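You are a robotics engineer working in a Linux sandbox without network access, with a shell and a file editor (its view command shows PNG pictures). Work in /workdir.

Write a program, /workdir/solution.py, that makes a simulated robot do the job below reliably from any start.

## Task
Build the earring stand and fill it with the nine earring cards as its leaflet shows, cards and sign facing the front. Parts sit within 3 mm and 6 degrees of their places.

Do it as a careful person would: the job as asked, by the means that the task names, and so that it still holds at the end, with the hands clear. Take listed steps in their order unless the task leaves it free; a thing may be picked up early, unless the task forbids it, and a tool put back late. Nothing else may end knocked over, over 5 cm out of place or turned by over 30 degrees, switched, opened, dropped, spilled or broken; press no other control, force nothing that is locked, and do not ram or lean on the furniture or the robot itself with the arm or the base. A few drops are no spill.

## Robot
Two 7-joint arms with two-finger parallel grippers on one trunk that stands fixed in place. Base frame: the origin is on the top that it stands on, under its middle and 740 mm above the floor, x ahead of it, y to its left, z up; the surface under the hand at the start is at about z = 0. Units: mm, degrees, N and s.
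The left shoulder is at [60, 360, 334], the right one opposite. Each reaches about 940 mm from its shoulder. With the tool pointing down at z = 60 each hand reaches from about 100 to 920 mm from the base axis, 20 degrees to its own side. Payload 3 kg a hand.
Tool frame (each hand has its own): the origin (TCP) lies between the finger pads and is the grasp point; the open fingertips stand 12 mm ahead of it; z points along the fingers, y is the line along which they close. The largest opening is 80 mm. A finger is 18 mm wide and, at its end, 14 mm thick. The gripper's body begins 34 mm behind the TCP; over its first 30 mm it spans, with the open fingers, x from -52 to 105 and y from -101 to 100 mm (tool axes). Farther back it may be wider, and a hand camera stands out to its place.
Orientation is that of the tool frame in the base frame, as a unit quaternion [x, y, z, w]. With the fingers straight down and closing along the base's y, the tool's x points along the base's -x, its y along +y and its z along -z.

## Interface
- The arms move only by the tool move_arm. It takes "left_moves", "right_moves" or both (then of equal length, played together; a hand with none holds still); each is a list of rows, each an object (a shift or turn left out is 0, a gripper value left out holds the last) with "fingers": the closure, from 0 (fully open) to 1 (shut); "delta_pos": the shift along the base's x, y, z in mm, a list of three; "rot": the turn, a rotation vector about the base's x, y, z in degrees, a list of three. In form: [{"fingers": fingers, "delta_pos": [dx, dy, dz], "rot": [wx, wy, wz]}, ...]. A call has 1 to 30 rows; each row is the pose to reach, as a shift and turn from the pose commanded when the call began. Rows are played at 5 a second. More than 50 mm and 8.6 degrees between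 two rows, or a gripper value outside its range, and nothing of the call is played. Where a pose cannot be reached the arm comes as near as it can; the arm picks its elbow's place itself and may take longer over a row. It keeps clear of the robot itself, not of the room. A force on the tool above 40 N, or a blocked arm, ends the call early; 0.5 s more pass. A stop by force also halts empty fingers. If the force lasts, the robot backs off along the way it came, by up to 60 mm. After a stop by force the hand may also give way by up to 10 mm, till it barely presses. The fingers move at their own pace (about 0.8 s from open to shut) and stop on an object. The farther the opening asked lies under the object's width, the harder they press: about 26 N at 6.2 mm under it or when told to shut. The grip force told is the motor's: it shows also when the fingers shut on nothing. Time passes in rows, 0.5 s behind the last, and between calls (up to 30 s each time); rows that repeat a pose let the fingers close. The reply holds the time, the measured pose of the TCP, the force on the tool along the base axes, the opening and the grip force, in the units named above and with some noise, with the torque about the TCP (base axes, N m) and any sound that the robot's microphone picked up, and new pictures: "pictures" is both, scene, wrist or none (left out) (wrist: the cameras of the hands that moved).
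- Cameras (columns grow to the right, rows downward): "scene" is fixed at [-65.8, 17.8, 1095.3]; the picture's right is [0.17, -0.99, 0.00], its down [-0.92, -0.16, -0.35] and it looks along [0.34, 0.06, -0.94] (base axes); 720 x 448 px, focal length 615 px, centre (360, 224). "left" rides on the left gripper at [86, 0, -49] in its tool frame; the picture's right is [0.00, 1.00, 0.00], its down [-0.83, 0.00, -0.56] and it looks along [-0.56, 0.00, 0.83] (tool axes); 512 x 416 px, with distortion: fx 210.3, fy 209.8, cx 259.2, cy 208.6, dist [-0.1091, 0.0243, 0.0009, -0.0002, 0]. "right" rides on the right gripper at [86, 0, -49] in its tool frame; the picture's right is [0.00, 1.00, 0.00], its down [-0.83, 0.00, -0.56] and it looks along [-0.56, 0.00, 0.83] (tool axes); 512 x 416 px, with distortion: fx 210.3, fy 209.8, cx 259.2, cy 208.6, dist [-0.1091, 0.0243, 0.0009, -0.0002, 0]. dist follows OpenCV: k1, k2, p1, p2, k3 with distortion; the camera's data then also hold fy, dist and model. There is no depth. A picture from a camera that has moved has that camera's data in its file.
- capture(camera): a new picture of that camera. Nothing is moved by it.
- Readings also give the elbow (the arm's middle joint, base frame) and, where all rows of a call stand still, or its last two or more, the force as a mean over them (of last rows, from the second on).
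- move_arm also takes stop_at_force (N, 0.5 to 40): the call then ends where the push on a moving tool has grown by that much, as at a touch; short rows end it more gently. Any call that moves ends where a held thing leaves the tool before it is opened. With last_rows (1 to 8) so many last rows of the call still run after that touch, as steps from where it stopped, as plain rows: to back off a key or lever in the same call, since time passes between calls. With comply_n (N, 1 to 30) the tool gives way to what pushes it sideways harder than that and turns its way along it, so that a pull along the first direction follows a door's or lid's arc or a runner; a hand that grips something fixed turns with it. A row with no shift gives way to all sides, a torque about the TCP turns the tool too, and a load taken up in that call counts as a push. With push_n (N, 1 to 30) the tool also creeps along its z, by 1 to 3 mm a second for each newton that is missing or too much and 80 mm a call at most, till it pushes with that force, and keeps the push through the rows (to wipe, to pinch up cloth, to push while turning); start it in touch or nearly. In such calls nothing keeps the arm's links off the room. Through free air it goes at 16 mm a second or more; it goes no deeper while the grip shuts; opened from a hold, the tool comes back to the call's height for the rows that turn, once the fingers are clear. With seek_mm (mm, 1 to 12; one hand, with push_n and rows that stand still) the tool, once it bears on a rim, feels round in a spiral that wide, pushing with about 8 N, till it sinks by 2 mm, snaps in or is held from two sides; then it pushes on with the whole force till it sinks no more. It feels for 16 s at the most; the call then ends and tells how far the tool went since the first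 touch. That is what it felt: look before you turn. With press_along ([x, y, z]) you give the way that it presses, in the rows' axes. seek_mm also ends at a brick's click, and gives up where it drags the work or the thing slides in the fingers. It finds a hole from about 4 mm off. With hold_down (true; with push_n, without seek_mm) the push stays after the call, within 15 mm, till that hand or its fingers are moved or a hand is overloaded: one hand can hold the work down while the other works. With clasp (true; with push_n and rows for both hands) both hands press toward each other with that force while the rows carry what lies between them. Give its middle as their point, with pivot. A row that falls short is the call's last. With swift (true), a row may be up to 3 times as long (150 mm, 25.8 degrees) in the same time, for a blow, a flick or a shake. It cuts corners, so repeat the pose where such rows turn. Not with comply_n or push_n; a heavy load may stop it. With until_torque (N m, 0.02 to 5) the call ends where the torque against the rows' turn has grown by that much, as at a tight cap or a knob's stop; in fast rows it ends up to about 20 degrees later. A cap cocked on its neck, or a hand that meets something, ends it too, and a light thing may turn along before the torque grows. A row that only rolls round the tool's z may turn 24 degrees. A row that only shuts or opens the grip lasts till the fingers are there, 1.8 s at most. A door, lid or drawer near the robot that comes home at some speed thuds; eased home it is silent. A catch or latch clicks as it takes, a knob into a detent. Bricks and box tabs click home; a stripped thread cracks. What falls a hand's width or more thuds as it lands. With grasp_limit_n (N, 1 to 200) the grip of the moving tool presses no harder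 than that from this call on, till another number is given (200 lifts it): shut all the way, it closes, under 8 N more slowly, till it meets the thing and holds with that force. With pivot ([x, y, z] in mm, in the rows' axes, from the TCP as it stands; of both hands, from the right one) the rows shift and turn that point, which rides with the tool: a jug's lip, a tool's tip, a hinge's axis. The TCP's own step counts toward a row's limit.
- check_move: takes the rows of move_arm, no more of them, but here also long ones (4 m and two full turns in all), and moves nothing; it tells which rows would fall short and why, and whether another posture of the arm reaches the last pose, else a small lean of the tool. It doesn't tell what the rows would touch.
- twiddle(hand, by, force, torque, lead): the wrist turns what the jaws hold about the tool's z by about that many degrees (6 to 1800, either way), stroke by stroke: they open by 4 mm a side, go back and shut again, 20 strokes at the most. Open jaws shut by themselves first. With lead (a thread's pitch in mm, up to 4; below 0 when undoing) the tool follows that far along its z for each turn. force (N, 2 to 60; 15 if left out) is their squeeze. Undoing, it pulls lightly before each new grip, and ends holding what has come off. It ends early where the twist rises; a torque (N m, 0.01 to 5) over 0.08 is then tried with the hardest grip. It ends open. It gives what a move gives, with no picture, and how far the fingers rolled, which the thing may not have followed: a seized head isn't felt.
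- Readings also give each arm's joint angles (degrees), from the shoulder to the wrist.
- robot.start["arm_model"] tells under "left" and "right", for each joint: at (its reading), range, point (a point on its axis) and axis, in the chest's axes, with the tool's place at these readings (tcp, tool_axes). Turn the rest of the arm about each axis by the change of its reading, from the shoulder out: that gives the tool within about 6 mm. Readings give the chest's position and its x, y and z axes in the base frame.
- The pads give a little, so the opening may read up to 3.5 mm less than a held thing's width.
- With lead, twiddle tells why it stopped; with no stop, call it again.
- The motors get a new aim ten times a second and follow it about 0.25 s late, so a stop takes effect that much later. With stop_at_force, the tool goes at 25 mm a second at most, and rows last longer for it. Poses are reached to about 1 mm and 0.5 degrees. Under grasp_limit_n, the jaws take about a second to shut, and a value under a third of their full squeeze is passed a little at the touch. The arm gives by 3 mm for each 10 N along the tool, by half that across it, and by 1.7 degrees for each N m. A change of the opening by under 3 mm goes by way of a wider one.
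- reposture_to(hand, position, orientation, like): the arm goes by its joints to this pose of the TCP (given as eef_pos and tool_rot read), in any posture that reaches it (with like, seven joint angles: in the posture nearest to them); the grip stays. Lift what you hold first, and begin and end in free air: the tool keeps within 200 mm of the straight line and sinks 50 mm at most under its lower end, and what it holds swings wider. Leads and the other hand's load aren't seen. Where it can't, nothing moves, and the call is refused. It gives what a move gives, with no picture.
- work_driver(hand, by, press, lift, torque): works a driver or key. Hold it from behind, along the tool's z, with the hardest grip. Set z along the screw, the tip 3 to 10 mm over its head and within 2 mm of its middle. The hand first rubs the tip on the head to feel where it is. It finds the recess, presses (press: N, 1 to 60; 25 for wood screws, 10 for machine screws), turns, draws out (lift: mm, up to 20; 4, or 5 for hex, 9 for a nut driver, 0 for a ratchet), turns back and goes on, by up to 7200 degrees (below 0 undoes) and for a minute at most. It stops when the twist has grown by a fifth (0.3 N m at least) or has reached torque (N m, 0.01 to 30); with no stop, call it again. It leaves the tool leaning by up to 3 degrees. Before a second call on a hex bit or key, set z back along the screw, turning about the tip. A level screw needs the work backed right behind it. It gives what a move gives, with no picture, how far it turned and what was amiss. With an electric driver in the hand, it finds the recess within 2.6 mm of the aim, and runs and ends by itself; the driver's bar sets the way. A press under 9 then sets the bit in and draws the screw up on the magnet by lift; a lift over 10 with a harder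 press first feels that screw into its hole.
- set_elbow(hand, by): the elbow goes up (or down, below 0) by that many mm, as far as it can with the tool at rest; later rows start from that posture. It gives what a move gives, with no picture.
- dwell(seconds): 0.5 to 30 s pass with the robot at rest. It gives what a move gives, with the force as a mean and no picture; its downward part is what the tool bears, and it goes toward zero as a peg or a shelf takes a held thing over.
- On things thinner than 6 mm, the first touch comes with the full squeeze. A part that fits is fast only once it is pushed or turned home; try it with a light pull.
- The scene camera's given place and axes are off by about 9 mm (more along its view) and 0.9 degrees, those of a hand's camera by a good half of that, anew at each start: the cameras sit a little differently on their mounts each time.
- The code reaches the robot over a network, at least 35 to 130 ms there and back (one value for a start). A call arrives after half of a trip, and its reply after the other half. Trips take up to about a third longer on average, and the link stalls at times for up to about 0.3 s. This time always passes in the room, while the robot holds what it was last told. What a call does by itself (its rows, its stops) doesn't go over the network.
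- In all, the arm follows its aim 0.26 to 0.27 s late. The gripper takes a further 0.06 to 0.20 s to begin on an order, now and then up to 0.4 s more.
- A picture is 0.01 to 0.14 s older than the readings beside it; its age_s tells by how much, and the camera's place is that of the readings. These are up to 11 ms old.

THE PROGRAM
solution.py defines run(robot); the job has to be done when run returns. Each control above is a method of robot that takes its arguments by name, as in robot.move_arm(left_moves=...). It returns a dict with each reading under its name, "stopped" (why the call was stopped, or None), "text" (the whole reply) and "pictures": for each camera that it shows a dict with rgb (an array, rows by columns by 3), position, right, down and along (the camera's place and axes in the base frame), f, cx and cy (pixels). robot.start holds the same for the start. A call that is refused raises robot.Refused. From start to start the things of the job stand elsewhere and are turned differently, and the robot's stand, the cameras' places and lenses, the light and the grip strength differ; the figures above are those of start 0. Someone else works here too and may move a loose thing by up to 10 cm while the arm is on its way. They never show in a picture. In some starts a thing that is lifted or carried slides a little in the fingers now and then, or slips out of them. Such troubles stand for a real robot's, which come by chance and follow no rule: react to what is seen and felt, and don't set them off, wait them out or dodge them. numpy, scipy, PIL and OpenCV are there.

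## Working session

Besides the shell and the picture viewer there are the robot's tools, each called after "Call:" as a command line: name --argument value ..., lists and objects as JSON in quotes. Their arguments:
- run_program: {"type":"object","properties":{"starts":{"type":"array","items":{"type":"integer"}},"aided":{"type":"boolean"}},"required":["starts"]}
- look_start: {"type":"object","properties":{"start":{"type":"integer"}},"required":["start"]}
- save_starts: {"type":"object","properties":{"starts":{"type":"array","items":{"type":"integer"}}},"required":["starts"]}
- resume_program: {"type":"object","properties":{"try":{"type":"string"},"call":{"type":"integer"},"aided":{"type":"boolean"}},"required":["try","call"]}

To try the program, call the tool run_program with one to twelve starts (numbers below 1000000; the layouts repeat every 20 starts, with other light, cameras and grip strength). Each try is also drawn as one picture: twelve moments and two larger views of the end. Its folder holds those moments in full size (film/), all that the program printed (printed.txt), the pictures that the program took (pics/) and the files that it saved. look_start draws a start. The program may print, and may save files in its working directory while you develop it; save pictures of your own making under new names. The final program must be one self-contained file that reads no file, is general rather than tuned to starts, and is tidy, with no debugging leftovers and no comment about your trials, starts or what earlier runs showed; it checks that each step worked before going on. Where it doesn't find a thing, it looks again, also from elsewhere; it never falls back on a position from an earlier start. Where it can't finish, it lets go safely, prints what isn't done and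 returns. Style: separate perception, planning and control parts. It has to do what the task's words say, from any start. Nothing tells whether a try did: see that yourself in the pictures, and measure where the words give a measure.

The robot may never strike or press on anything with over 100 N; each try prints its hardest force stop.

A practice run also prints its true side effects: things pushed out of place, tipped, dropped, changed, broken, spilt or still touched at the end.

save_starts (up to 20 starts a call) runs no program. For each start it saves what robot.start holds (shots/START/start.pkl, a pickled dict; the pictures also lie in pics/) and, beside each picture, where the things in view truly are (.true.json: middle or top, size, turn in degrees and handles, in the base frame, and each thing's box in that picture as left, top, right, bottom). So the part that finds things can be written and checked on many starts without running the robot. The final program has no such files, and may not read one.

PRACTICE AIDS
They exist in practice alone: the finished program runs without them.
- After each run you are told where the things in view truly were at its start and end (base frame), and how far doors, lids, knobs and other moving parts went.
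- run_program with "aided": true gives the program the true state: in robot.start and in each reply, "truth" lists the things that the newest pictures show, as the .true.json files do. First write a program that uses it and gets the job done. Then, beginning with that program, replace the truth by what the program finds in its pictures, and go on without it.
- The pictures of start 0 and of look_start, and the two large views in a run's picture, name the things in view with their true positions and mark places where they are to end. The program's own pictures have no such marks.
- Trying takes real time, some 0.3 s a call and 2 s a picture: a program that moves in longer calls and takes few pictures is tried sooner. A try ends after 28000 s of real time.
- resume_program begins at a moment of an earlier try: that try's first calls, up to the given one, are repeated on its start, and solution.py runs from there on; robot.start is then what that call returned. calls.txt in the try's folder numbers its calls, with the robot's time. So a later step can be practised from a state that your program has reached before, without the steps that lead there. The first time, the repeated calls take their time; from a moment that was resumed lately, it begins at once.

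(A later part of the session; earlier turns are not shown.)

```bash
cd /workdir && cat dev/src/51_build.py
```

```text
# The fingers keep a part flat between them, but it may slide and turn in that plane. By its edges it may twist too.
HELD = (0.7, 0.2, 0.7, 0.4, 0.5, 0.4), (1, 0, 1, 0, 1, 0)
HELD_EDGEWISE = (1.2, 0.2, 0.7, 0.6, 1.2, 0.6), (1, 0, 1, 0.7, 1, 0.7)
SHIFTS = ((0, 0), (0, 0), (1.5, 0), (-1.5, 0), (0, 2), (0, -2))
MOST_ACTIONS = 30


class Builder:
    """Fills the places of the stand in the leaflet's order. `touched` is the part that a hand was last at,
    until it has been seen at rest again."""

    def __init__(self, driver):
        self.driver, self.scene, self.survey = driver, driver.scene, Survey(driver)
        self.base, self.steps = None, leaflet_steps(None)
        self.touched = self.hold = self.examined = None
        self.failures, self.knocked = [], False

    def fetch(self, part, arm, grasp, reach):
        """Looks at the part from right above it and takes it up, unless it has been moved."""
        driver = self.driver
        driver.make_way_for(arm)
        driver.set_fingers(arm, min(arm.opening, grasp.opening))
        driver.go(arm, reach.postures[0])
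        if not self.survey.is_in_place(part, [driver.clear_look(arm)]):
            return
        self.touched, tool = part, gripping_pose(part, grasp)
        hover = reach.tools[0] @ inverse(reach.tools[1]) @ tool
        by_the_tips = carry(inverse(tool), part.corners)[:, 2].min() > 4
        driver.set_fingers(arm, grasp.opening)
        try:
            for pose, pace in ((raised(tool, 28), 5), (backed_off(tool, -4 * by_the_tips), 2.5)):
                if driver.glide(arm, pose, pace, guard=4) and (inverse(tool) @ arm.tool)[2, 3] < -2.5:
                    raise Knock(f"the fingers met something over the {part.name}")
            driver.grip(arm, part, grasp)
        finally:
            driver.glide(arm, hover)

    def measure_load(self, arm, views, anchors=()):
        """Finds how the part lies in the fingers. Returns how far it has slid or turned; infinity if it isn't made out."""
        part, thought = arm.load, arm.grip
        freedom = Freedom([part], arm.tool, *(HELD_EDGEWISE if arm.grasp.edgewise else HELD))
        if locate(freedom, views, self.scene.things, anchors, (0, 2, 6, 14, 14, 30)) < FOUND:
            return np.inf
        if part.shape in (POST, RAIL):
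            settle_ends(part, views, self.scene.things)
        settle_flip(part, views, self.scene.things)
        arm.grip = inverse(arm.tool) @ part.pose
        return max(apart(inverse(thought), inverse(arm.grip)))

    def examine(self, arm, posture):
        """Shows the load's broad side to the other camera and measures it. Returns how far it has slid, and the views."""
        driver, partner, part = self.driver, self.scene.partner(arm), arm.load
        driver.make_way_for(arm)
        driver.go(arm, posture)
        lookers = [arm] + [partner] * driver.aim_camera(partner, face_sights(part), [part])
        views = [driver.clear_look(looker) for looker in lookers]
        slid = self.measure_load(arm, views)
        if slid == np.inf:
            raise Trouble(f"the {part.name} can't be made out in the fingers")
        self.examined = self.hold
        return slid, views

    def hand_over(self, giver, grasp, give, take):
        driver, taker, part = self.driver, self.scene.partner(giver), giver.load
        slid, views = self.examine(giver, give.postures[1])
        if slid > 6:
            return
        driver.set_fingers(taker, grasp.opening)
        driver.go(taker, take.postures[0])
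        if self.measure_load(giver, views[1:] + [driver.clear_look(looker) for looker in (taker, giver)]) > 6:
            raise Trouble(f"the {part.name} has shifted in the fingers")
        tool = part.pose @ grasp.pose
        driver.set_fingers(taker, grasp.opening)
        try:
            if any(driver.glide(taker, backed_off(tool, distance), 3, guard=3) for distance in (35, 0)):
                raise Trouble(f"the {taker.hand} hand met something on its way to the {part.name}")
            driver.grip(taker, part, grasp)
            driver.release(giver, part, backed_off(giver.aim, BACK_OFF))
        finally:
            empty = taker if giver.load else giver
            driver.glide(empty, backed_off(empty.aim, BACK_OFF))

    def lower(self, arm, place, aside):
        """Lowers the part into its place, giving way to the chamfers that it meets. Tells whether it reaches its seat."""
        driver, push, part, tries = self.driver, HANDLING[place.shape].push, arm.load, 4
        first, *way = place.tools_in(arm)
        if driver.glide(arm, aside @ first, 4, push):
            return False
        for tool in way:
            while driver.glide(arm, aside @ tool, 1.5, push) and (arm.tool - tool)[2, 3] > 1.5 and not place.is_down(part):
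                slope, tries = driver.feel_slope(arm), tries - 1
                strayed = length((arm.tool - aside @ tool)[:2, 3]) > 4
                if strayed or not tries or slope is not None and not slope.any():
                    return False
                if slope is not None:
                    aside = shift(*0.7 * slope) @ aside
                    driver.glide(arm, shift(*0.7 * slope) @ arm.aim)
        return place.is_down(part) and driver.feel_seat(arm)

    def insert(self, arm, place, lookers):
        """Measures the part against the stand and sets it in, over and over until it sits; then lets go.
        Tells whether it got that far, which it doesn't if the stand or the part have shifted."""
        driver, part, hover, drift = self.driver, arm.load, arm.aim, np.zeros(2)
        for failed, aside in enumerate(SHIFTS):
            views = [driver.clear_look(looker) for looker in lookers]
            if not self.survey.is_in_place(self.base, views):
                return False
            for bearer in place.bearers:
                self.measure_seated(bearer.part, views, (0, 1))
            slid = self.measure_load(arm, views, self.scene.group(self.base))
            if 6 < slid < np.inf or (slid > 2.5 or failed > 1) and self.examined != self.hold:
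                self.examine(arm, showing(arm))
                return False
            try:
                if self.lower(arm, place, shift(*aside - drift)):
                    driver.release(arm, part, hover)
                    driver.glide(arm, between(arm.aim, hover, 0.25))
                    return True
                drift = 0.6 * ((arm.tool - arm.aim) @ arm.grip)[:2, 3]
            finally:
                driver.glide(arm, hover, 4)
        self.survey.look_again(self.base, self.base.pose)
        raise Trouble(f"the {place.name} does not go in")

    def measure_seated(self, part, views, widenings=WIDER):
        stand = [thing for thing in self.scene.group(self.base) if thing is not part]
        return locate(Freedom([part], part.pose, HANDLING[part.shape].play), views, self.scene.things, stand, widenings) > FOUND

    def accept(self, place):
        """Counts the place as filled if the part that was just seen at rest sits in it."""
        part, self.touched = self.touched, None
        if place.holds(part):
            place.part, part.carrier = part, self.base

    def check(self, place, views, widenings=WIDER):
        """Looks for the touched part in its place."""
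        self.touched.pose = place.at_rest()
        if self.measure_seated(self.touched, views, widenings):
            settle_flip(self.touched, views, self.scene.things)
            if place.has(self.touched):
                self.accept(place)

    def watch(self, arm, place, way):
        """Brings the other hand's camera beside the place, clear of this hand's way. Returns the arms that see it."""
        postures = [nearest_posture(arm.chain, tool, arm.joints) for tool in way]
        partner, wishes = self.scene.partner(arm), (place.sights(*wish) for wish in ((1, 20), (1.5, 35)))
        watched = any(self.driver.aim_camera(partner, sights, [self.touched], postures) for sights in wishes)
        return [arm] + [partner] * watched

    def deliver(self, arm, place, reach):
        driver = self.driver
        driver.make_way_for(arm)
        driver.go(arm, reach.postures[0])
        driver.glide(arm, reach.tools[-2], 5, HANDLING[place.shape].push)
        lookers = self.watch(arm, place, reach.tools + place.tools_in(arm))
        if self.insert(arm, place, lookers):
            self.check(place, [driver.clear_look(looker) for looker in lookers])

    def come_with_shut_fingers(self, part, arm, reach):
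        self.touched, self.hold = part, (part, arm, None)
        self.failures.append(self.hold)
        self.driver.make_way_for(arm)
        self.driver.set_fingers(arm, 0)
        self.driver.go(arm, reach.postures[0])

    def drag(self, part, arm, reach):
        """Sets the fingertips on a lying part and slides it along."""
        driver, (_, start, *_, end, _) = self.driver, reach.tools
        self.come_with_shut_fingers(part, arm, reach)
        try:
            if not driver.glide(arm, backed_off(start, -10), 2, guard=2) or apart(arm.tool, start)[0] > 10:
                raise Trouble(f"the fingers did not come down on the {part.name}")
            driver.wipe(arm, (end - start)[:3, 3], 3)
            part.pose = end @ inverse(start) @ laid_flat(part)
        finally:
            driver.glide(arm, backed_off(arm.aim, 40), 4)

    def straighten(self, place, part, arm, reach):
        """Nudges a part that leans the wrong way in its place."""
        driver = self.driver
        self.come_with_shut_fingers(part, arm, reach)
        lookers = self.watch(arm, place, reach.tools)
        if not self.survey.is_in_place(self.base, [driver.clear_look(looker) for looker in lookers]):
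            return
        hover, beside, pushed = reach.tools
        driver.set_fingers(arm, 0)
        try:
            if driver.glide(arm, beside, 2, guard=3):
                raise Trouble(f"the fingers met something beside the {part.name}")
            driver.glide(arm, pushed, 0.8, guard=3)
            driver.glide(arm, beside, 3)
        finally:
            driver.glide(arm, hover, 4)
        self.check(place, [driver.clear_look(looker) for looker in lookers])

    def leaning_in(self, place):
        return next(filter(place.has, self.scene.things), None)

    def set_down(self, arm):
        """Lowers the load onto a free stretch of the table and lets go of it."""
        driver, part = self.driver, arm.load
        driver.make_way_for(arm)
        for reach in itertools.islice(ways_down(self.scene, arm), 4):
            if driver.travel(arm, reach.postures[0]):
                driver.glide(arm, shift(z=-15) @ reach.tools[1], 3, guard=3)
                driver.release(arm, part, reach.tools[0])
                driver.glide(arm, reach.tools[0])
                return
        raise Trouble(f"there is nowhere to set the {part.name} down")

    def advance(self, place):
        """Takes the next action that brings a part nearer to the place. Tells whether there is one."""
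        if self.knocked:
            self.knocked = False
            self.survey.look_over(self.touched)
        elif arm := self.scene.loaded_arm():
            self.hold = arm.load, arm, arm.grasp
            relay = Relay(self.scene, arm.load, place, self.failures)
            hopeful = self.failures.count(self.hold) < 4
            if handover := hopeful and relay.handover(arm):
                self.hand_over(arm, *handover)
            elif hopeful and relay.failed and self.examined != self.hold:
                self.examine(arm, showing(arm))
            elif reach := hopeful and relay.delivery(arm):
                self.deliver(arm, place, reach)
            else:
                self.set_down(arm)
        elif self.touched:
            self.survey.find_fallen(self.touched, [place.at_rest()])
            self.accept(place)
        elif (part := self.leaning_in(place)) and (nudge := Relay(self.scene, part, place, self.failures).nudge()):
            self.straighten(place, part, *nudge)
        elif option := next(fetches_for(self.scene, place, self.failures), None):
            self.hold = option[1][:3]
            self.fetch(*option[1])
        elif drag := next(drags_for(self.scene, place, self.failures), None):
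            self.drag(*drag)
        else:
            return False
        return True

    def fill(self, place):
        """Works at the place until it is filled. A part that is in it and can't be made to lean otherwise is left so."""
        for _ in range(MOST_ACTIONS):
            try:
                if place.part or not self.advance(place):
                    break
            except Trouble as trouble:
                print(f"{place.name}: {trouble}")
                self.failures.append(self.hold)
                self.examined, self.knocked = None, isinstance(trouble, Knock)
        place.part = place.part or not self.touched and self.leaning_in(place)
        if not place.part:
            raise Trouble(f"the {place.name} could not be set in")
        place.part.carrier = self.base

    def inspect(self):
        """Looks over the cards and the sign, which rest on all else, and sets right what no longer sits well.
        Tells whether nothing had to be touched."""
        places = [place for place in itertools.chain(*self.steps) if place.part and place.shape not in (CHEEK, RAIL, POST)]
        if not places:
            return True
        views = list(self.survey.looks_at(self.base.middle + 100 * Z, 300, ((35, 35), (-35, 35)), self.scene.things))
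        self.survey.is_in_place(self.base, views)
        hold = self.hold
        for place in places:
            self.touched, place.part.carrier, place.part = place.part, None, None
            self.check(place, views, (0, 1, 3))
            self.fill(place)
        return self.hold is hold

    def run(self):
        self.base = self.survey.run()
        self.steps = leaflet_steps(self.base)
        for step in self.steps:
            while empty := [place for place in step if not place.part]:
                self.fill(easiest_order(self.scene, empty)[1][0])
            for _ in range(3):
                if self.inspect():
                    break

    def wind_up(self):
        """Sets down what is still held, takes the hands clear and tells what isn't done."""
        with contextlib.suppress(Trouble):
            if arm := self.scene.loaded_arm():
                self.set_down(arm)
        for arm in self.scene.arms.values():
            with contextlib.suppress(Trouble):
                self.driver.make_way_for(arm)
        missing = [place.name for place in itertools.chain(*self.steps) if not place.part]
        print("Not done: " + ", ".join(missing) if missing else "The stand is built and filled.")


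def run(robot):
    builder = Builder(Driver(robot))
    try:
        builder.run()
    except (Trouble, robot.Refused) as trouble:
        print(f"Stopping: {trouble}")
    finally:
        builder.wind_up()
```

```bash
cd /workdir && cat dev/src/21_fit.py && cat dev/dlib.py && cat dev/t51.py | head -60
```

```text
class Outline:
    """The points of a thing's edges that a view shows. On a rim the thing ends; `out` points away from it."""

    def __init__(self, thing, view, things):
        edges, eye = thing.shape.edges, carry(inverse(thing.pose), view.pose[:3, 3])
        rays, distances = unit(eye - edges.point), length(eye - edges.point)
        facing = dot(edges.normals, rays[:, None])
        breadths = np.abs(facing) * edges.widths
        rim = (facing.max(1) > 0) & (facing.min(1) <= 0)
        crease = ((facing.min(1) > 0) & (dot(edges.normals[:, 0], edges.normals[:, 1]) < 0.5)
                  & (breadths.min(1) * view.picture["f"] > 3 * distances))
        keep = np.flatnonzero((rim | crease) & (distances > 40))
        keep = keep[~thing.shape.core.hide(eye, edges.point[keep] + 0.05 * edges.normals[keep].sum(1))]
        cover = solids_of(other for other in things if other is not thing).grown(1.5)
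        keep = keep[view.shows(carry(thing.pose, edges.point[keep]), cover)]
        out = unit(np.cross(edges.along[keep], rays[keep]))
        out *= np.where(dot(out, edges.normals[keep].sum(1)) < 0, -1, 1)[:, None]
        self.thing, self.view = thing, view
        self.rim, self.breadth = rim[keep], breadths[keep].sum(1)
        self.local = edges.point[keep], edges.along[keep], out
        self.update()

    def update(self):
        """Follows a small change of the thing's or the view's pose."""
        point, along, out = self.local
        rotation = self.thing.pose[:3, :3]
        self.point, self.out = carry(self.thing.pose, point), out @ rotation.T
        self.pixel, ahead, outside = self.view.pixels(self.point + 0.1 * np.array([0 * out, along @ rotation.T, self.out]))
        self.tangent = unit(ahead - self.pixel)
        across = outside - self.pixel
        across -= self.tangent * dot(across, self.tangent)[:, None]
        self.normal, self.scale = unit(across), np.maximum(length(across) / 0.1, 0.05)

    def measure(self, reach):
        """Looks up to `reach` pixels to both sides for the picture's edge: its place and how much it counts."""
        steps = np.arange(-reach - 1.5, reach + 1.6, 0.5)
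        lines = self.pixel[:, None] + self.normal[:, None] * steps[:, None]
        strips = lines[:, None] + np.array([-1.0, 0, 1])[:, None, None] * self.tangent[:, None, None]
        profile = self.view.colours(strips, cv2.INTER_CUBIC).mean(1)
        slope = length((profile[:, 3:] - profile[:, :-3]) @ TO_TONE.T * (1.7, 1.5, 1.5))
        steps = steps[2:-3] + 0.25
        before, here, after = slope[:, :-2], slope[:, 1:-1], slope[:, 2:]
        peaks = np.sqrt(here) * (here >= before) * (here > after) * np.exp(-0.5 * (steps / reach) ** 2)
        own = likeness(self.view.tones_of(profile[self.rim]), self.thing.shape.material)
        peaks[self.rim] *= 1 + 0.7 * (own[:, :-5] - own[:, 5:])
        best = np.arange(len(peaks)), peaks.argmax(1)
        bend = np.maximum(2 * here[best] - before[best] - after[best], 1e-3)
        offset = steps[best[1]] + np.clip(0.25 * (after[best] - before[best]) / bend, -0.25, 0.25)
        self.found = self.pixel + self.normal * offset[:, None]
        self.worth = (peaks[best] > 0) * np.clip((here[best] - 4) / 12, 0, 1)

    def misses(self):
        return dot(self.found - self.pixel, self.normal)

    def matches(self):
        """From 0 to 1 for each point: whether the picture has an edge right there, with the thing's colour inside it."""
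        self.measure(2.0)
        inside = self.point - self.out * np.minimum(2.5 / self.scale, self.breadth / 2)[:, None]
        own = np.minimum(0.4 + 2 * likeness(self.view.tones(inside), self.thing.shape.material), 1)
        return own * np.minimum(2 * self.worth, 1) * np.clip(2 - np.abs(self.misses()), 0, 1)

    def slopes(self, frame):
        """How many pixels each point goes outward for a mm or a degree of motion in the frame."""
        push = self.out * self.scale[:, None]
        return np.c_[push @ frame[:3, :3], np.radians(np.cross(self.point - frame[:3, 3], push) @ frame[:3, :3])]


class Freedom:
    """Things that may shift and turn together, in the axes of a frame and by about the given spread.
    `loose` tells in which of these six ways they may also have gone much farther."""

    def __init__(self, things, frame, spread, loose=1):
        self.things, self.frame, self.spread, self.loose = things, frame, np.maximum(spread, 1e-3), np.array(loose)
        self.origins = [inverse(frame) @ thing.pose for thing in things]
        self.six = np.zeros(6)
        self.covariance = np.diag(self.spread ** 2)

    def set(self, six):
        self.six = six
        for thing, origin in zip(self.things, self.origins):
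            thing.pose = self.frame @ motion(six) @ origin

    def doubt(self):
        """The standard deviation of the worst known corner."""
        arms = np.concatenate([carry(origin, t.shape.corners) for t, origin in zip(self.things, self.origins)])
        slopes = [np.c_[np.eye(3), np.radians(np.cross(np.eye(3), arm).T)] for arm in arms]
        return np.sqrt(max(np.trace(slope @ self.covariance @ slope.T) for slope in slopes))


def search(freedom, views, things, random, trials=450):
    """Moves the free things to where their rims part their own colour from another one, trying many poses."""
    best = freedom.six[None]
    for narrowing, pixels in ((1.2, 12.0), (0.5, 8.0), (0.25, 5.0), (0.12, 3.5), (0.06, 2.5)):
        noise = random.normal(0, freedom.spread, (trials, 6))
        single = np.eye(6)[random.choice(6, trials // 3, p=freedom.spread / freedom.spread.sum())]
        noise *= np.r_[np.zeros((len(best), 6)), 1.2 * single, np.full((trials, 6), narrowing)][:trials]
        sixes = np.resize(best, (trials, 6)) + noise
        turns = freedom.frame[:3, :3] @ Rotation.from_rotvec(sixes[:, 3:], degrees=True).as_matrix()
        shifts = carry(freedom.frame, sixes[:, :3])
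        to_frame = inverse(freedom.frame @ motion(freedom.six))
        outlines = [Outline(thing, view, things) for thing in freedom.things for view in views]
        stride = sum(line.rim.sum() for line in outlines) // 160 + 1
        scores = [np.zeros((trials, 1))]
        for line in outlines:
            rim = np.flatnonzero(line.rim)[::stride]
            far = random.uniform(1.2, pixels, len(rim)) / line.scale[rim]
            offsets = np.array([-np.minimum(far, line.breadth[rim] / 2), far])
            probes = carry(to_frame, line.point[rim] + offsets[..., None] * line.out[rim]).reshape(-1, 3)
            tones = line.view.tones((probes @ turns.transpose(0, 2, 1) + shifts[:, None]).astype(np.float32))
            inside, outside = np.split(tones, 2, axis=1)
            own = likeness(inside, line.thing.shape.material)
            scores.append((0.15 + 0.85 * own) * (0.25 + 0.75 * contrast(inside, outside)))
        score = np.concatenate(scores, axis=1).mean(1) - 0.002 * np.sum((sixes / freedom.spread) ** 2, axis=1)
        best = sixes[np.argsort(-score)[:6]]
        freedom.set(best[0])


VIEW_SPREAD = np.array([0.4, 0.4, 0.4, 0.08, 0.08, 0.08])
MOUNT_SPREAD = np.array([6.0, 6.0, 6.0, 0.5, 0.5, 0.5])


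def refine(freedoms, views, things, anchors=(), reaches=(3.0, 2.0, 1.5), mounts=()):
    """Fits the free things, the views' slack and the given mounts to the edges in the pictures.
    The anchors stay where they are and so tie the views down."""
    owners = {thing: k for k, freedom in enumerate(freedoms) for thing in freedom.things}
    spreads = np.concatenate([f.spread for f in freedoms] + [VIEW_SPREAD] * len(views) + [MOUNT_SPREAD] * len(mounts))
    for reach in reaches:
        outlines = [Outline(thing, view, things) for thing in (*owners, *anchors) for view in views]
        outlines = [line for line in outlines if len(line.point)]
        for line in outlines:
            line.measure(reach)
        for tolerance in (reach / 2, reach / 3, reach / 4):
            state = np.concatenate([f.six for f in freedoms] + [six_of(view.slack) for view in views]
                                   + [six_of(inverse(GIVEN_MOUNT) @ mount) for mount in mounts])
            matrix, vector = np.diag(spreads ** -2), -state / spreads ** 2
            for line in outlines:
                line.update()
                camera = -line.slopes(line.view.pose)
                blocks = {len(freedoms) + views.index(line.view): camera}
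                blocks.update({len(freedoms) + len(views) + k: camera
                               for k, mount in enumerate(mounts) if mount is line.view.mount})
                if line.thing in owners:
                    freedom = freedoms[owners[line.thing]]
                    blocks[owners[line.thing]] = line.slopes(freedom.frame @ shift(*freedom.six[:3]))
                columns = (6 * np.array(list(blocks))[:, None] + np.arange(6)).ravel()
                slopes, misses = np.hstack(list(blocks.values())), line.misses()
                weighted = slopes.T * line.worth / (1 + (misses / tolerance) ** 2)
                matrix[np.ix_(columns, columns)] += weighted @ slopes
                vector[columns] += weighted @ misses
            covariance = np.linalg.inv(matrix)
            steps = iter((covariance @ vector).reshape(-1, 6))
            for k, freedom in enumerate(freedoms):
                freedom.set(freedom.six + next(steps))
                freedom.covariance = covariance[6 * k:6 * k + 6, 6 * k:6 * k + 6]
            for view in views:
                view.slack = view.slack @ motion(next(steps))
            for mount in mounts:
                mount[:] = mount @ motion(next(steps))


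def agreement(subjects, views, things):
    """From 0 to 1: how well the pictures bear out the subjects' edges and colours.
    A few points prove little, and neither does the colour of what shows only as a thin strip."""
    edges, colours, weights = [np.zeros(5 * max(len(views) - 1, 1))], [0.5], [1.0]
    for thing, view in itertools.product(subjects, views):
        shape, line = thing.shape, Outline(thing, view, things)
        edges.append(line.matches()[line.rim])
        cover = Solids.join([solids_of(other for other in things if other is not thing), shape.trim.at(thing.pose)])
        inner = carry(thing.pose, shape.inner)
        pixels = view.pixels(inner[view.shows(inner, cover)])
        if len(pixels) > 3:
            colours.append(likeness(view.tones_of(view.colours(pixels)), shape.material).mean())
            weights.append(len(pixels) * min(np.linalg.eigvalsh(np.cov(pixels.T))[0] / 20 + 0.05, 1))
    return min(np.concatenate(edges).mean(), 1.3 * np.average(colours, weights=weights))


def marking_evidence(thing, pose, views, things):
    """Above 0 if the pictures show the thing's markings where that pose has them, below 0 if they show none there."""
    cover, evidence = solids_of(other for other in things if other is not thing), 0.0
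    for marking, view in itertools.product(thing.shape.markings, views):
        points, plain = carry(pose, marking.points), carry(pose, marking.plain)
        ray = view.pose[:3, 3] - points.mean(0)
        weight = (dot(unit(ray), pose[:3, :3] @ marking.normal) - 0.2) * 200 / length(ray) / len(points)
        marked, plain = (view.tones(group[view.shows(group, cover)]) for group in (points, plain))
        if weight > 0 and len(plain):
            own = np.average(plain, axis=0, weights=likeness(plain, thing.shape.material) + 1e-3)
            evidence += weight * np.sum(contrast(marked / marking.boldness, own / marking.boldness) - 0.45)
    return evidence


def settle_flip(thing, views, things):
    """Turns the thing the way round that its markings speak for, and notes which flips they leave open.
    A flip that was ruled out takes strong evidence."""
    flips = [shift(), *thing.shape.flips]
    credit = [0.35] + [0.32 * any(np.allclose(flip, other) for other in thing.open_flips) for flip in flips[1:]]
    evidence = np.add(credit, [marking_evidence(thing, thing.pose @ flip, views, things) for flip in flips])
    best, *others = np.argsort(-evidence)
    thing.pose = thing.pose @ flips[best]
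    thing.open_flips = [inverse(flips[best]) @ flips[k] for k in others if evidence[k] > evidence[best] - 0.2]


def settle_ends(thing, views, things):
    """Slides a slender thing along itself to where the pictures show its ends, which its long edges can't tell."""
    start, axis = thing.pose, np.eye(3)[thing.shape.size.argmax()]

    def evidence(distance):
        thing.pose = start @ shift(*distance * axis)
        outlines = [Outline(thing, view, things) for view in views]
        ends = sum(np.sum((line.matches() - 0.5) * line.rim * (line.local[2] @ axis) ** 2) for line in outlines)
        return ends + 50 * agreement([thing], views, things) - 4 * (distance != 0)

    best = max(range(-26, 27), key=evidence)
    thing.pose = start @ shift(*best * axis)


FOUND, CERTAIN = 0.55, 0.82


def locate(freedom, views, things, anchors=(), widenings=(1, 1, 1)):
    """Finds the free things near where they are thought to be, and returns the agreement. Each attempt searches
    in the spread times a widening, or not at all if that is 0. Things that aren't found stay where they were."""
    spread, slacks, results = freedom.spread, [view.slack for view in views], []
    for attempt, widening in enumerate(widenings):
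        freedom.spread = spread * np.maximum(widening * freedom.loose, 1)
        if widening:
            search(freedom, views, things, np.random.default_rng(attempt))
        refine([freedom], views, things, anchors)
        agreed = agreement(freedom.things, views, things)
        results.append((agreed - 0.03 * np.log2(1 + widening), agreed, freedom.six, freedom.covariance,
                        [view.slack for view in views]))
        freedom.set(np.zeros(6))
        for view, slack in zip(views, slacks):
            view.slack = slack
        if agreed > CERTAIN:
            break
    _, agreed, six, freedom.covariance, slacks = max(results, key=lambda result: result[0])
    freedom.spread = spread
    if agreed > FOUND:
        freedom.set(six)
        for view, slack in zip(views, slacks):
            view.slack = slack
    return agreed
import os; os.environ['OMP_NUM_THREADS']=os.environ['OPENBLAS_NUM_THREADS']='1'
import sys,pickle,json,time,glob
sys.path.insert(0,'/workdir/dev')
import sol
from sol import *
from mont import mont
from layouts import truth
np.set_printoptions(suppress=True,precision=2,linewidth=200)
def leaflet_places(b): return list(itertools.chain(*leaflet_steps(b)))
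def true_things(T):
    out=[]
    for t in T:
        n=t['name']; yaw=t['yaw']+90
        if 'cheek' in n: sh=CHEEK
        elif 'post' in n: sh=POST
        elif 'rail' in n: sh=RAIL
        elif 'earring sign' in n: sh=SIGN
        elif 'earring card' in n: sh=CARDS[[k for k in CARDS if k in n][0]]
        elif 'stand base' in n: sh=BASE
        elif 'parts block' in n: sh=HOLDER
        elif 'card block' in n: sh=RACK
        else: continue
        out.append(Thing(n,sh,shift(*t['centre'])@turn(z=yaw)@turn(y=-t['tilt'] if 'earring card' in n else 0)@shift(*-sh.middle)))
    return out
def views_of(run):
    L=pickle.load(open(f'/workdir/runs/{run}/log.pkl','rb')); M={h:GIVEN_MOUNT.copy() for h in HANDS}; V=[]
    for e in L:
        p=e['pic'];h=e['hand']
        ax=Rotation.from_matrix(np.transpose([p[k] for k in('right','down','along')])).as_matrix()
        if 'read' in e:
            r=e['read'];o=OTHER[h]
            tool=pose_of(r[h+'_eef_pos'],ax@GIVEN_MOUNT[:3,:3].T); ot=pose_of(r[o+'_eef_pos'],Rotation.from_quat(r[o+'_tool_rot']).as_matrix())
            cover=Solids.join([Solids.join([HAND,finger_solids(r[h+'_width'])]).at(tool),hand_solids(r[o+'_width']).at(ot)])
        else: tool=pose_of(e['eef'][:3,3],ax@GIVEN_MOUNT[:3,:3].T); cover=Solids(**e['cover'])
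        V.append(View(p,tool,M[h],cover)); V[-1].hand=h; V[-1].name=e['name']
    return V,M
def draw(view,subjects,things,sc=2,crop=True,pad=25,label=''):
    im=cv2.resize(np.clip(view.picture['rgb'][...,::-1]*(150/np.exp(view.table_colour[1])),0,255).astype('u1'),None,fx=sc,fy=sc,interpolation=cv2.INTER_CUBIC); P=[]
    for t in subjects:
        l=Outline(t,view,things)
        if not len(l.point): continue
        l.measure(2.); m=l.misses(); P+=list(l.pixel)
        for p,w,e in zip(l.pixel,l.worth,m):
            c=(0,255,0) if w>.3 and abs(e)<.7 else (0,255,255) if w>.3 and abs(e)<1.3 else (0,0,255)
            q=np.round((p+.5)*sc-.5).astype(int); im[q[1],q[0]]=c
            if sc>=2: im[q[1]:q[1]+2,q[0]:q[0]+2]=c
    if crop and P:
        lo=np.maximum((np.min(P,0)-pad)*sc,0).astype(int);hi=((np.max(P,0)+pad)*sc).astype(int); im=im[lo[1]:hi[1],lo[0]:hi[0]]
    if view.pose[2,1]>0: im=im[::-1,::-1]
    im=im.copy(); cv2.putText(im,label,(3,14),0,.5,(0,255,255),1)
    return im
FLAT=lambda a,b:(a,a,0,0,0,b)
def face_rows(t,v,T):
    l=Outline(t,v,T)
    if not len(l.point): return []
    l.measure(2.); e=t.shape.edges; rows=[]; m=l.misses()
    for i in np.flatnonzero(l.worth>.5):
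        k=np.flatnonzero((length(e.point-l.local[0][i])<1e-6))[0]; r={}
        for n in e.normals[k]:
            a=np.abs(n).argmax()
            key=('xyz'[a]+'+-'[int(n[a]<0)],round(e.point[k][a],2)) if abs(n[a])>.9999 and t.shape is not POST or a==2 else ('r',0)
            r[key]=r.get(key,0)+(dot(n,l.local[2][i])*l.scale[i])*(np.sign(n[a]) if key[0]!='r' else .5 if t.shape is POST else 1)
        rows.append((r,m[i]))
    return rows
def faces(rows):
    keys=sorted({k for r,_ in rows for k in r}); A=np.array([[r.get(k,0) for k in keys] for r,_ in rows]); b=np.array([m for _,m in rows]); x=np.zeros(len(keys))
    for c in(2,1,.5,.5):
        w=1/(1+((b-A@x)/c)**2); H=(A.T*w)@A+np.eye(len(keys))*.3; x=np.linalg.solve(H,(A.T*w)@b)
    sd=np.sqrt(np.diag(np.linalg.inv(H)))
    print('  '.join(f'{k[0]}{k[1]:g}>{k[1]+d:.2f}' for k,d,s in zip(keys,x,sd) if s<.5))
def shape_of(k): return Shape('white',[k]) if isinstance(k,tuple) else CARDS[k] if k in CARDS else getattr(sol,k)
def things_of(L): return [Thing(n,shape_of(k),p.copy()) for n,k,p in L]
class Run:
    def __init__(s,n):
        s.dir='/workdir/runs/%03d_start%d'%tuple(map(int,n.split('_'))); s.d=pickle.load(open(s.dir+'/dbg.pkl','rb')); s.startno=int(s.dir.split('start')[1])
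        s.pics=sorted((f for f in glob.glob(s.dir+'/pics/*.png') if '/000_' not in f),key=lambda f:int(os.path.basename(f).split('_')[0]))
        s.pics=s.pics[-len(s.d['views']):]; s.mounts=s.d['mounts']; s.things=things_of(s.d['things'])
    @functools.cache
    def tc(s,h):
        f=glob.glob(s.dir+f'/pics/000_{h}.png') or [s.pics[next(i for i,e in enumerate(s.d['views']) if e['hand']==h)]]
        return table_colour_in(dict(rgb=cv2.imread(f[0])[...,::-1]))
    def view(s,i,mount=None):
        e=s.d['views'][i]; v=View(dict(e['pic'],rgb=cv2.imread(s.pics[i])[...,::-1].copy()),e['tool'],s.mounts[e['hand']] if mount is None else mount,Solids(**e['cover']),s.tc(e['hand'])); v.hand=e['hand']; v.index=i%len(s.pics); return v
    def fit(s,k,after=True):
        r=s.d['fits'][k]; T=things_of(r['before']); V=[s.view(i,m) for i,m in zip(r['views'],r['mounts'])]; f=Freedom(T[:r['n']],r['frame'],r['spread'],r.get('loose',1))
        for v,sl in zip(V,r['slack' if after else 'slack0']): v.slack=sl
        if after: f.set(r['six'])
        return f,V,T,[T[i] for i in r['anchors']]
    def snap(s,k):
        class R: start=s.d['start']
        e=s.d['snaps'][k]; d=Driver(R); sc=d.scene; sc.things=things_of(e['things']); sc.fixtures=Solids(**e['fixtures']); sc.meeting_y=meeting_line(Solids(*(v[6:] for v in e['fixtures'].values())))
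        g=lambda i:None if i is None else sc.things[i]
        for t,c in zip(sc.things,e['carriers']): t.carrier=g(c)
        for h,a in e['arms'].items(): vars(sc.arms[h]).update(a,load=g(a['load']),grasp=a['grasp'] and Grasp(**a['grasp']))
        places=leaflet_places(sc.things[0]) if sc.things else []
        for p,i in zip(places,e['parts']): p.part=g(i)
        return sc,places,next((p for p in places if p.name==e['place']),None)
def show_fits(r,ks,cols=4,W=400,H=330,after=True):
    ims=[]
    for k in ks:
        f,V,T,A=r.fit(k,after)
        for v in V:
            im=draw(v,f.things,T,sc=3,pad=30); c=min(W/im.shape[1],H/im.shape[0]); im=cv2.resize(im,None,fx=c,fy=c,interpolation=cv2.INTER_AREA)
            cv2.putText(im,f'{k}/{v.index}',(3,14),0,.5,(0,255,255),1); ims.append(im)
    mont(ims,cols,'/workdir/view/a.png')
def show_views(r,ks,cols=3,c=1):
    ims=[]
    for k in ks:
        v=r.view(k); ims.append(cv2.resize(draw(v,[],[],sc=1,label=f'{v.index} {v.hand}'),None,fx=c,fy=c,interpolation=cv2.INTER_AREA))
    mont(ims,cols,'/workdir/view/a.png')
import sys; sys.path.insert(0,'/workdir/dev')
from dlib import *
r=Run('48_154'); sc,_,_=r.snap(0); A=sc.arms
def local(h,J,K):
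    p=A[OTHER[h]]; up=p.chain.frames(K)[0]@spin(1,np.reshape(K,(-1,7))[:,1]); w=A[h].chain.balls(J)[:,20,:3]-p.chain.shoulder
    return np.einsum('nij,ni->nj',up,w)*(1,p.chain.signs[0],1)
for n in (825,882):
    c=r.d['calls'][n-1]; a=A['right'].chain.balls(c['after']['right'])[0]; b=np.r_[A['left'].chain.foot(),A['left'].chain.balls(c['after']['left'])[0]]
    g=length(a[:,None,:3]-b[None,:,:3])-a[:,None,3]-b[None,:,3]
    print(n,a[20].round(),'in link 2 frame',local('right',c['after']['right'],c['after']['left']).round(),[(int(i),int(j),int(g[i,j])) for i,j in zip(*np.unravel_index(np.argsort(g,None)[:5],g.shape))])
    hs=hand_solids(2).at(A['left'].chain.tools(c['after']['left'])); d=hs.distances(a[:,:3])-a[:,3:]; print('  links to left hand',np.unravel_index(d.argmin(),d.shape),d.min().round(),'hands',hand_solids(80).at(A['right'].chain.tools(c['after']['right'])).gaps(hs,200).min().round())
P=[]
for d in sorted(glob.glob('/workdir/runs/04[25678]_start*/dbg.pkl')):
    cs=[c for c in pickle.load(open(d,'rb'))['calls'] if c['kw'].get('hand') and 'after' in c and not c['stopped']]
    for h in HANDS:
        k=[c for c in cs if c['kw']['hand']==h]; P.append(local(h,np.array([c['after'][h] for c in k]),np.array([c['after'][OTHER[h]] for c in k])))
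P=np.concatenate(P); P=P[length(P-(0,76,0))<160]; print(len(P),np.percentile(P,[0,5,50,95,100],axis=0).round())
```

```bash
cd /workdir && cat dev/ev.py && grep -n "fit11[0-9]\|fit12[0-9]\|fit13[0-9]" runs/048_start182/dbg.txt | cut -c1-200 | head -50
```

```text
import sys,glob,re,collections
n=sys.argv[1]; D=[f'runs/{n}_start{s}' for s in sys.argv[2:]] or sorted(glob.glob(f'runs/{n}_start*'),key=lambda d:int(d.split('start')[1]))
for d in D:
    L=open(d+'/dbg.txt').read().splitlines(); c=lambda k:sum(k in l for l in L)
    print('===',d.split('start')[1],'refused',c('REFUSED'),'noroute',c('NOROUTE'),'noview',c('NOVIEW'),'relower',c('LOWER False'),'feel',c('FEEL'),*[l[4:] for l in L if l.startswith('END')])
    ev=collections.OrderedDict(); p='survey'
    for l in L:
        if l.startswith('=='): p=re.sub(r'card on the | call.*','',l[3:])
        elif re.match('STOPPED|TEXT|TROUBLE|SLIP |CRASH|NOTE',l) and 'head pan' not in l and not (n=='024' and 'unlike' in l):
            l=re.sub(r'\|? ?hardest press.*|hand out of reach.*?: the arm would|; the commanded.*|; short by.*| to the place of the .*(?= snap)|stopped in row \d+ ','',l)
            if len(l.split())>3 or l.startswith(('CRASH','NOTE')): ev.setdefault((p,re.sub(r'[\d.]+','',l)),[]).append(l)
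    for (p,_),v in [e for e in ev.items() if "unlike" not in e[0][1] and "not seated" not in e[0][1]][:30]: print(f'  [{p}]',v[0][:130],f'x{len(v)}' if len(v)>1 else '')
293: fit110 hoop card [80, 81] [0.15 -0.1 0.14 -0.18 0. -0.17] agree 0.74 doubt 1.16
300: fit111 base [82, 83] [-0.06 -0.09 -0. -0. 0. -0.04] agree 0.81 doubt 0.48
301: fit112 rail [82, 83] [0.09 0.11 -0.03 0.01 -0.09 0.04] agree 0.82 doubt 0.89
302: fit113 hoop card [82, 83] [0.15 -0.05 -0. -0.03 0.03 -0.18] agree 0.77 doubt 1.16
312: fit114 base [84, 85] [-0.09 -0.02 0. -0. 0. 0.04] agree 0.82 doubt 0.48
313: fit115 rail [84, 85] [-0.02 0.07 -0.2 0.05 -0.1 -0.04] agree 0.83 doubt 0.90
314: fit116 hoop card [84, 85] [0.04 -0.04 0.17 -0.28 -0.02 -0.22] agree 0.81 doubt 1.11
317: fit117 hoop card [86, 87] [1.08 -0.01 5.48 -0.19 0.62 0.12] agree 0.85 doubt 0.77
322: fit118 base [88, 89] [-0. -0.1 -0. -0. 0. -0.05] agree 0.81 doubt 0.48
323: fit119 rail [88, 89] [0.07 -0.04 0.06 -0.01 0.13 0.02] agree 0.83 doubt 0.87
324: fit120 hoop card [88, 89] [-0.06 -0.09 0.27 -0.02 -0.06 -0.05] agree 0.79 doubt 1.15
334: fit121 base [90, 91] [-0.06 0.07 0. -0. -0. 0. ] agree 0.81 doubt 0.48
335: fit122 rail [90, 91] [-0.11 -0.02 0.04 0. -0.15 -0.1 ] agree 0.84 doubt 0.88
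336: fit123 hoop card [90, 91] [-0.07 -0.05 0.24 0.15 -0.07 -0.15] agree 0.73 doubt 1.11
346: fit124 base [92, 93] [-0.07 -0.22 -0. -0. 0. 0.03] agree 0.81 doubt 0.48
347: fit125 rail [92, 93] [-0.1 -0.09 0.02 -0.02 -0.07 -0.04] agree 0.83 doubt 0.88
348: fit126 hoop card [92, 93] [0.02 0.06 0.35 -0.06 -0.05 0.05] agree 0.75 doubt 1.14
358: fit127 base [94, 95] [0.09 0.04 -0. -0. 0. 0.02] agree 0.82 doubt 0.48
359: fit128 rail [94, 95] [0.19 -0.02 0.04 0.05 0.16 0.1 ] agree 0.85 doubt 0.88
360: fit129 hoop card [94, 95] [0.02 -0. 0.29 0.08 -0.05 -0.09] agree 0.74 doubt 1.14
369: fit130 hoop card [96, 97] [-0.15 -0.4 0.08 0.47 0.47 -0.4 ] agree 0.92 doubt 1.07
373: fit131 base [98, 99] [0.51 -0.22 -0. -0. -0. -0.02] agree 0.87 doubt 0.59
374: fit132 hoop card [98, 99] [-0.02 -0.2 -0.03 0.04 -1.66 0.15] agree 0.78 doubt 0.93
377: fit133 drop card [98, 99] [0.06 -0.11 -0.31 0.13 -2.06 0.16] agree 0.86 doubt 0.90
380: fit134 hoop card [98, 99] [-0.11 0.13 0.02 -0.06 -1.85 0.22] agree 0.79 doubt 0.91
383: fit135 daisy card [98, 99] [-0.69 -0.35 1.22 0.14 -1.7 -0.61] agree 0.90 doubt 0.92
386: fit136 hoop card [98, 99] [0.06 -0.85 -0.68 0.52 -0.58 -0. ] agree 0.76 doubt 0.91
389: fit137 daisy card [98, 99] [-0.46 0.14 0.78 0.3 -1.48 -0.17] agree 0.91 doubt 0.92
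394: fit138 card block [100] [0.37 0.73 0. 0. -0. 0.29] agree 0.82 doubt 0.79
399: fit139 daisy card [101, 102] [0.15 -0. 0.77 -0.03 0.14 -0.07] agree 0.92 doubt 0.85
```

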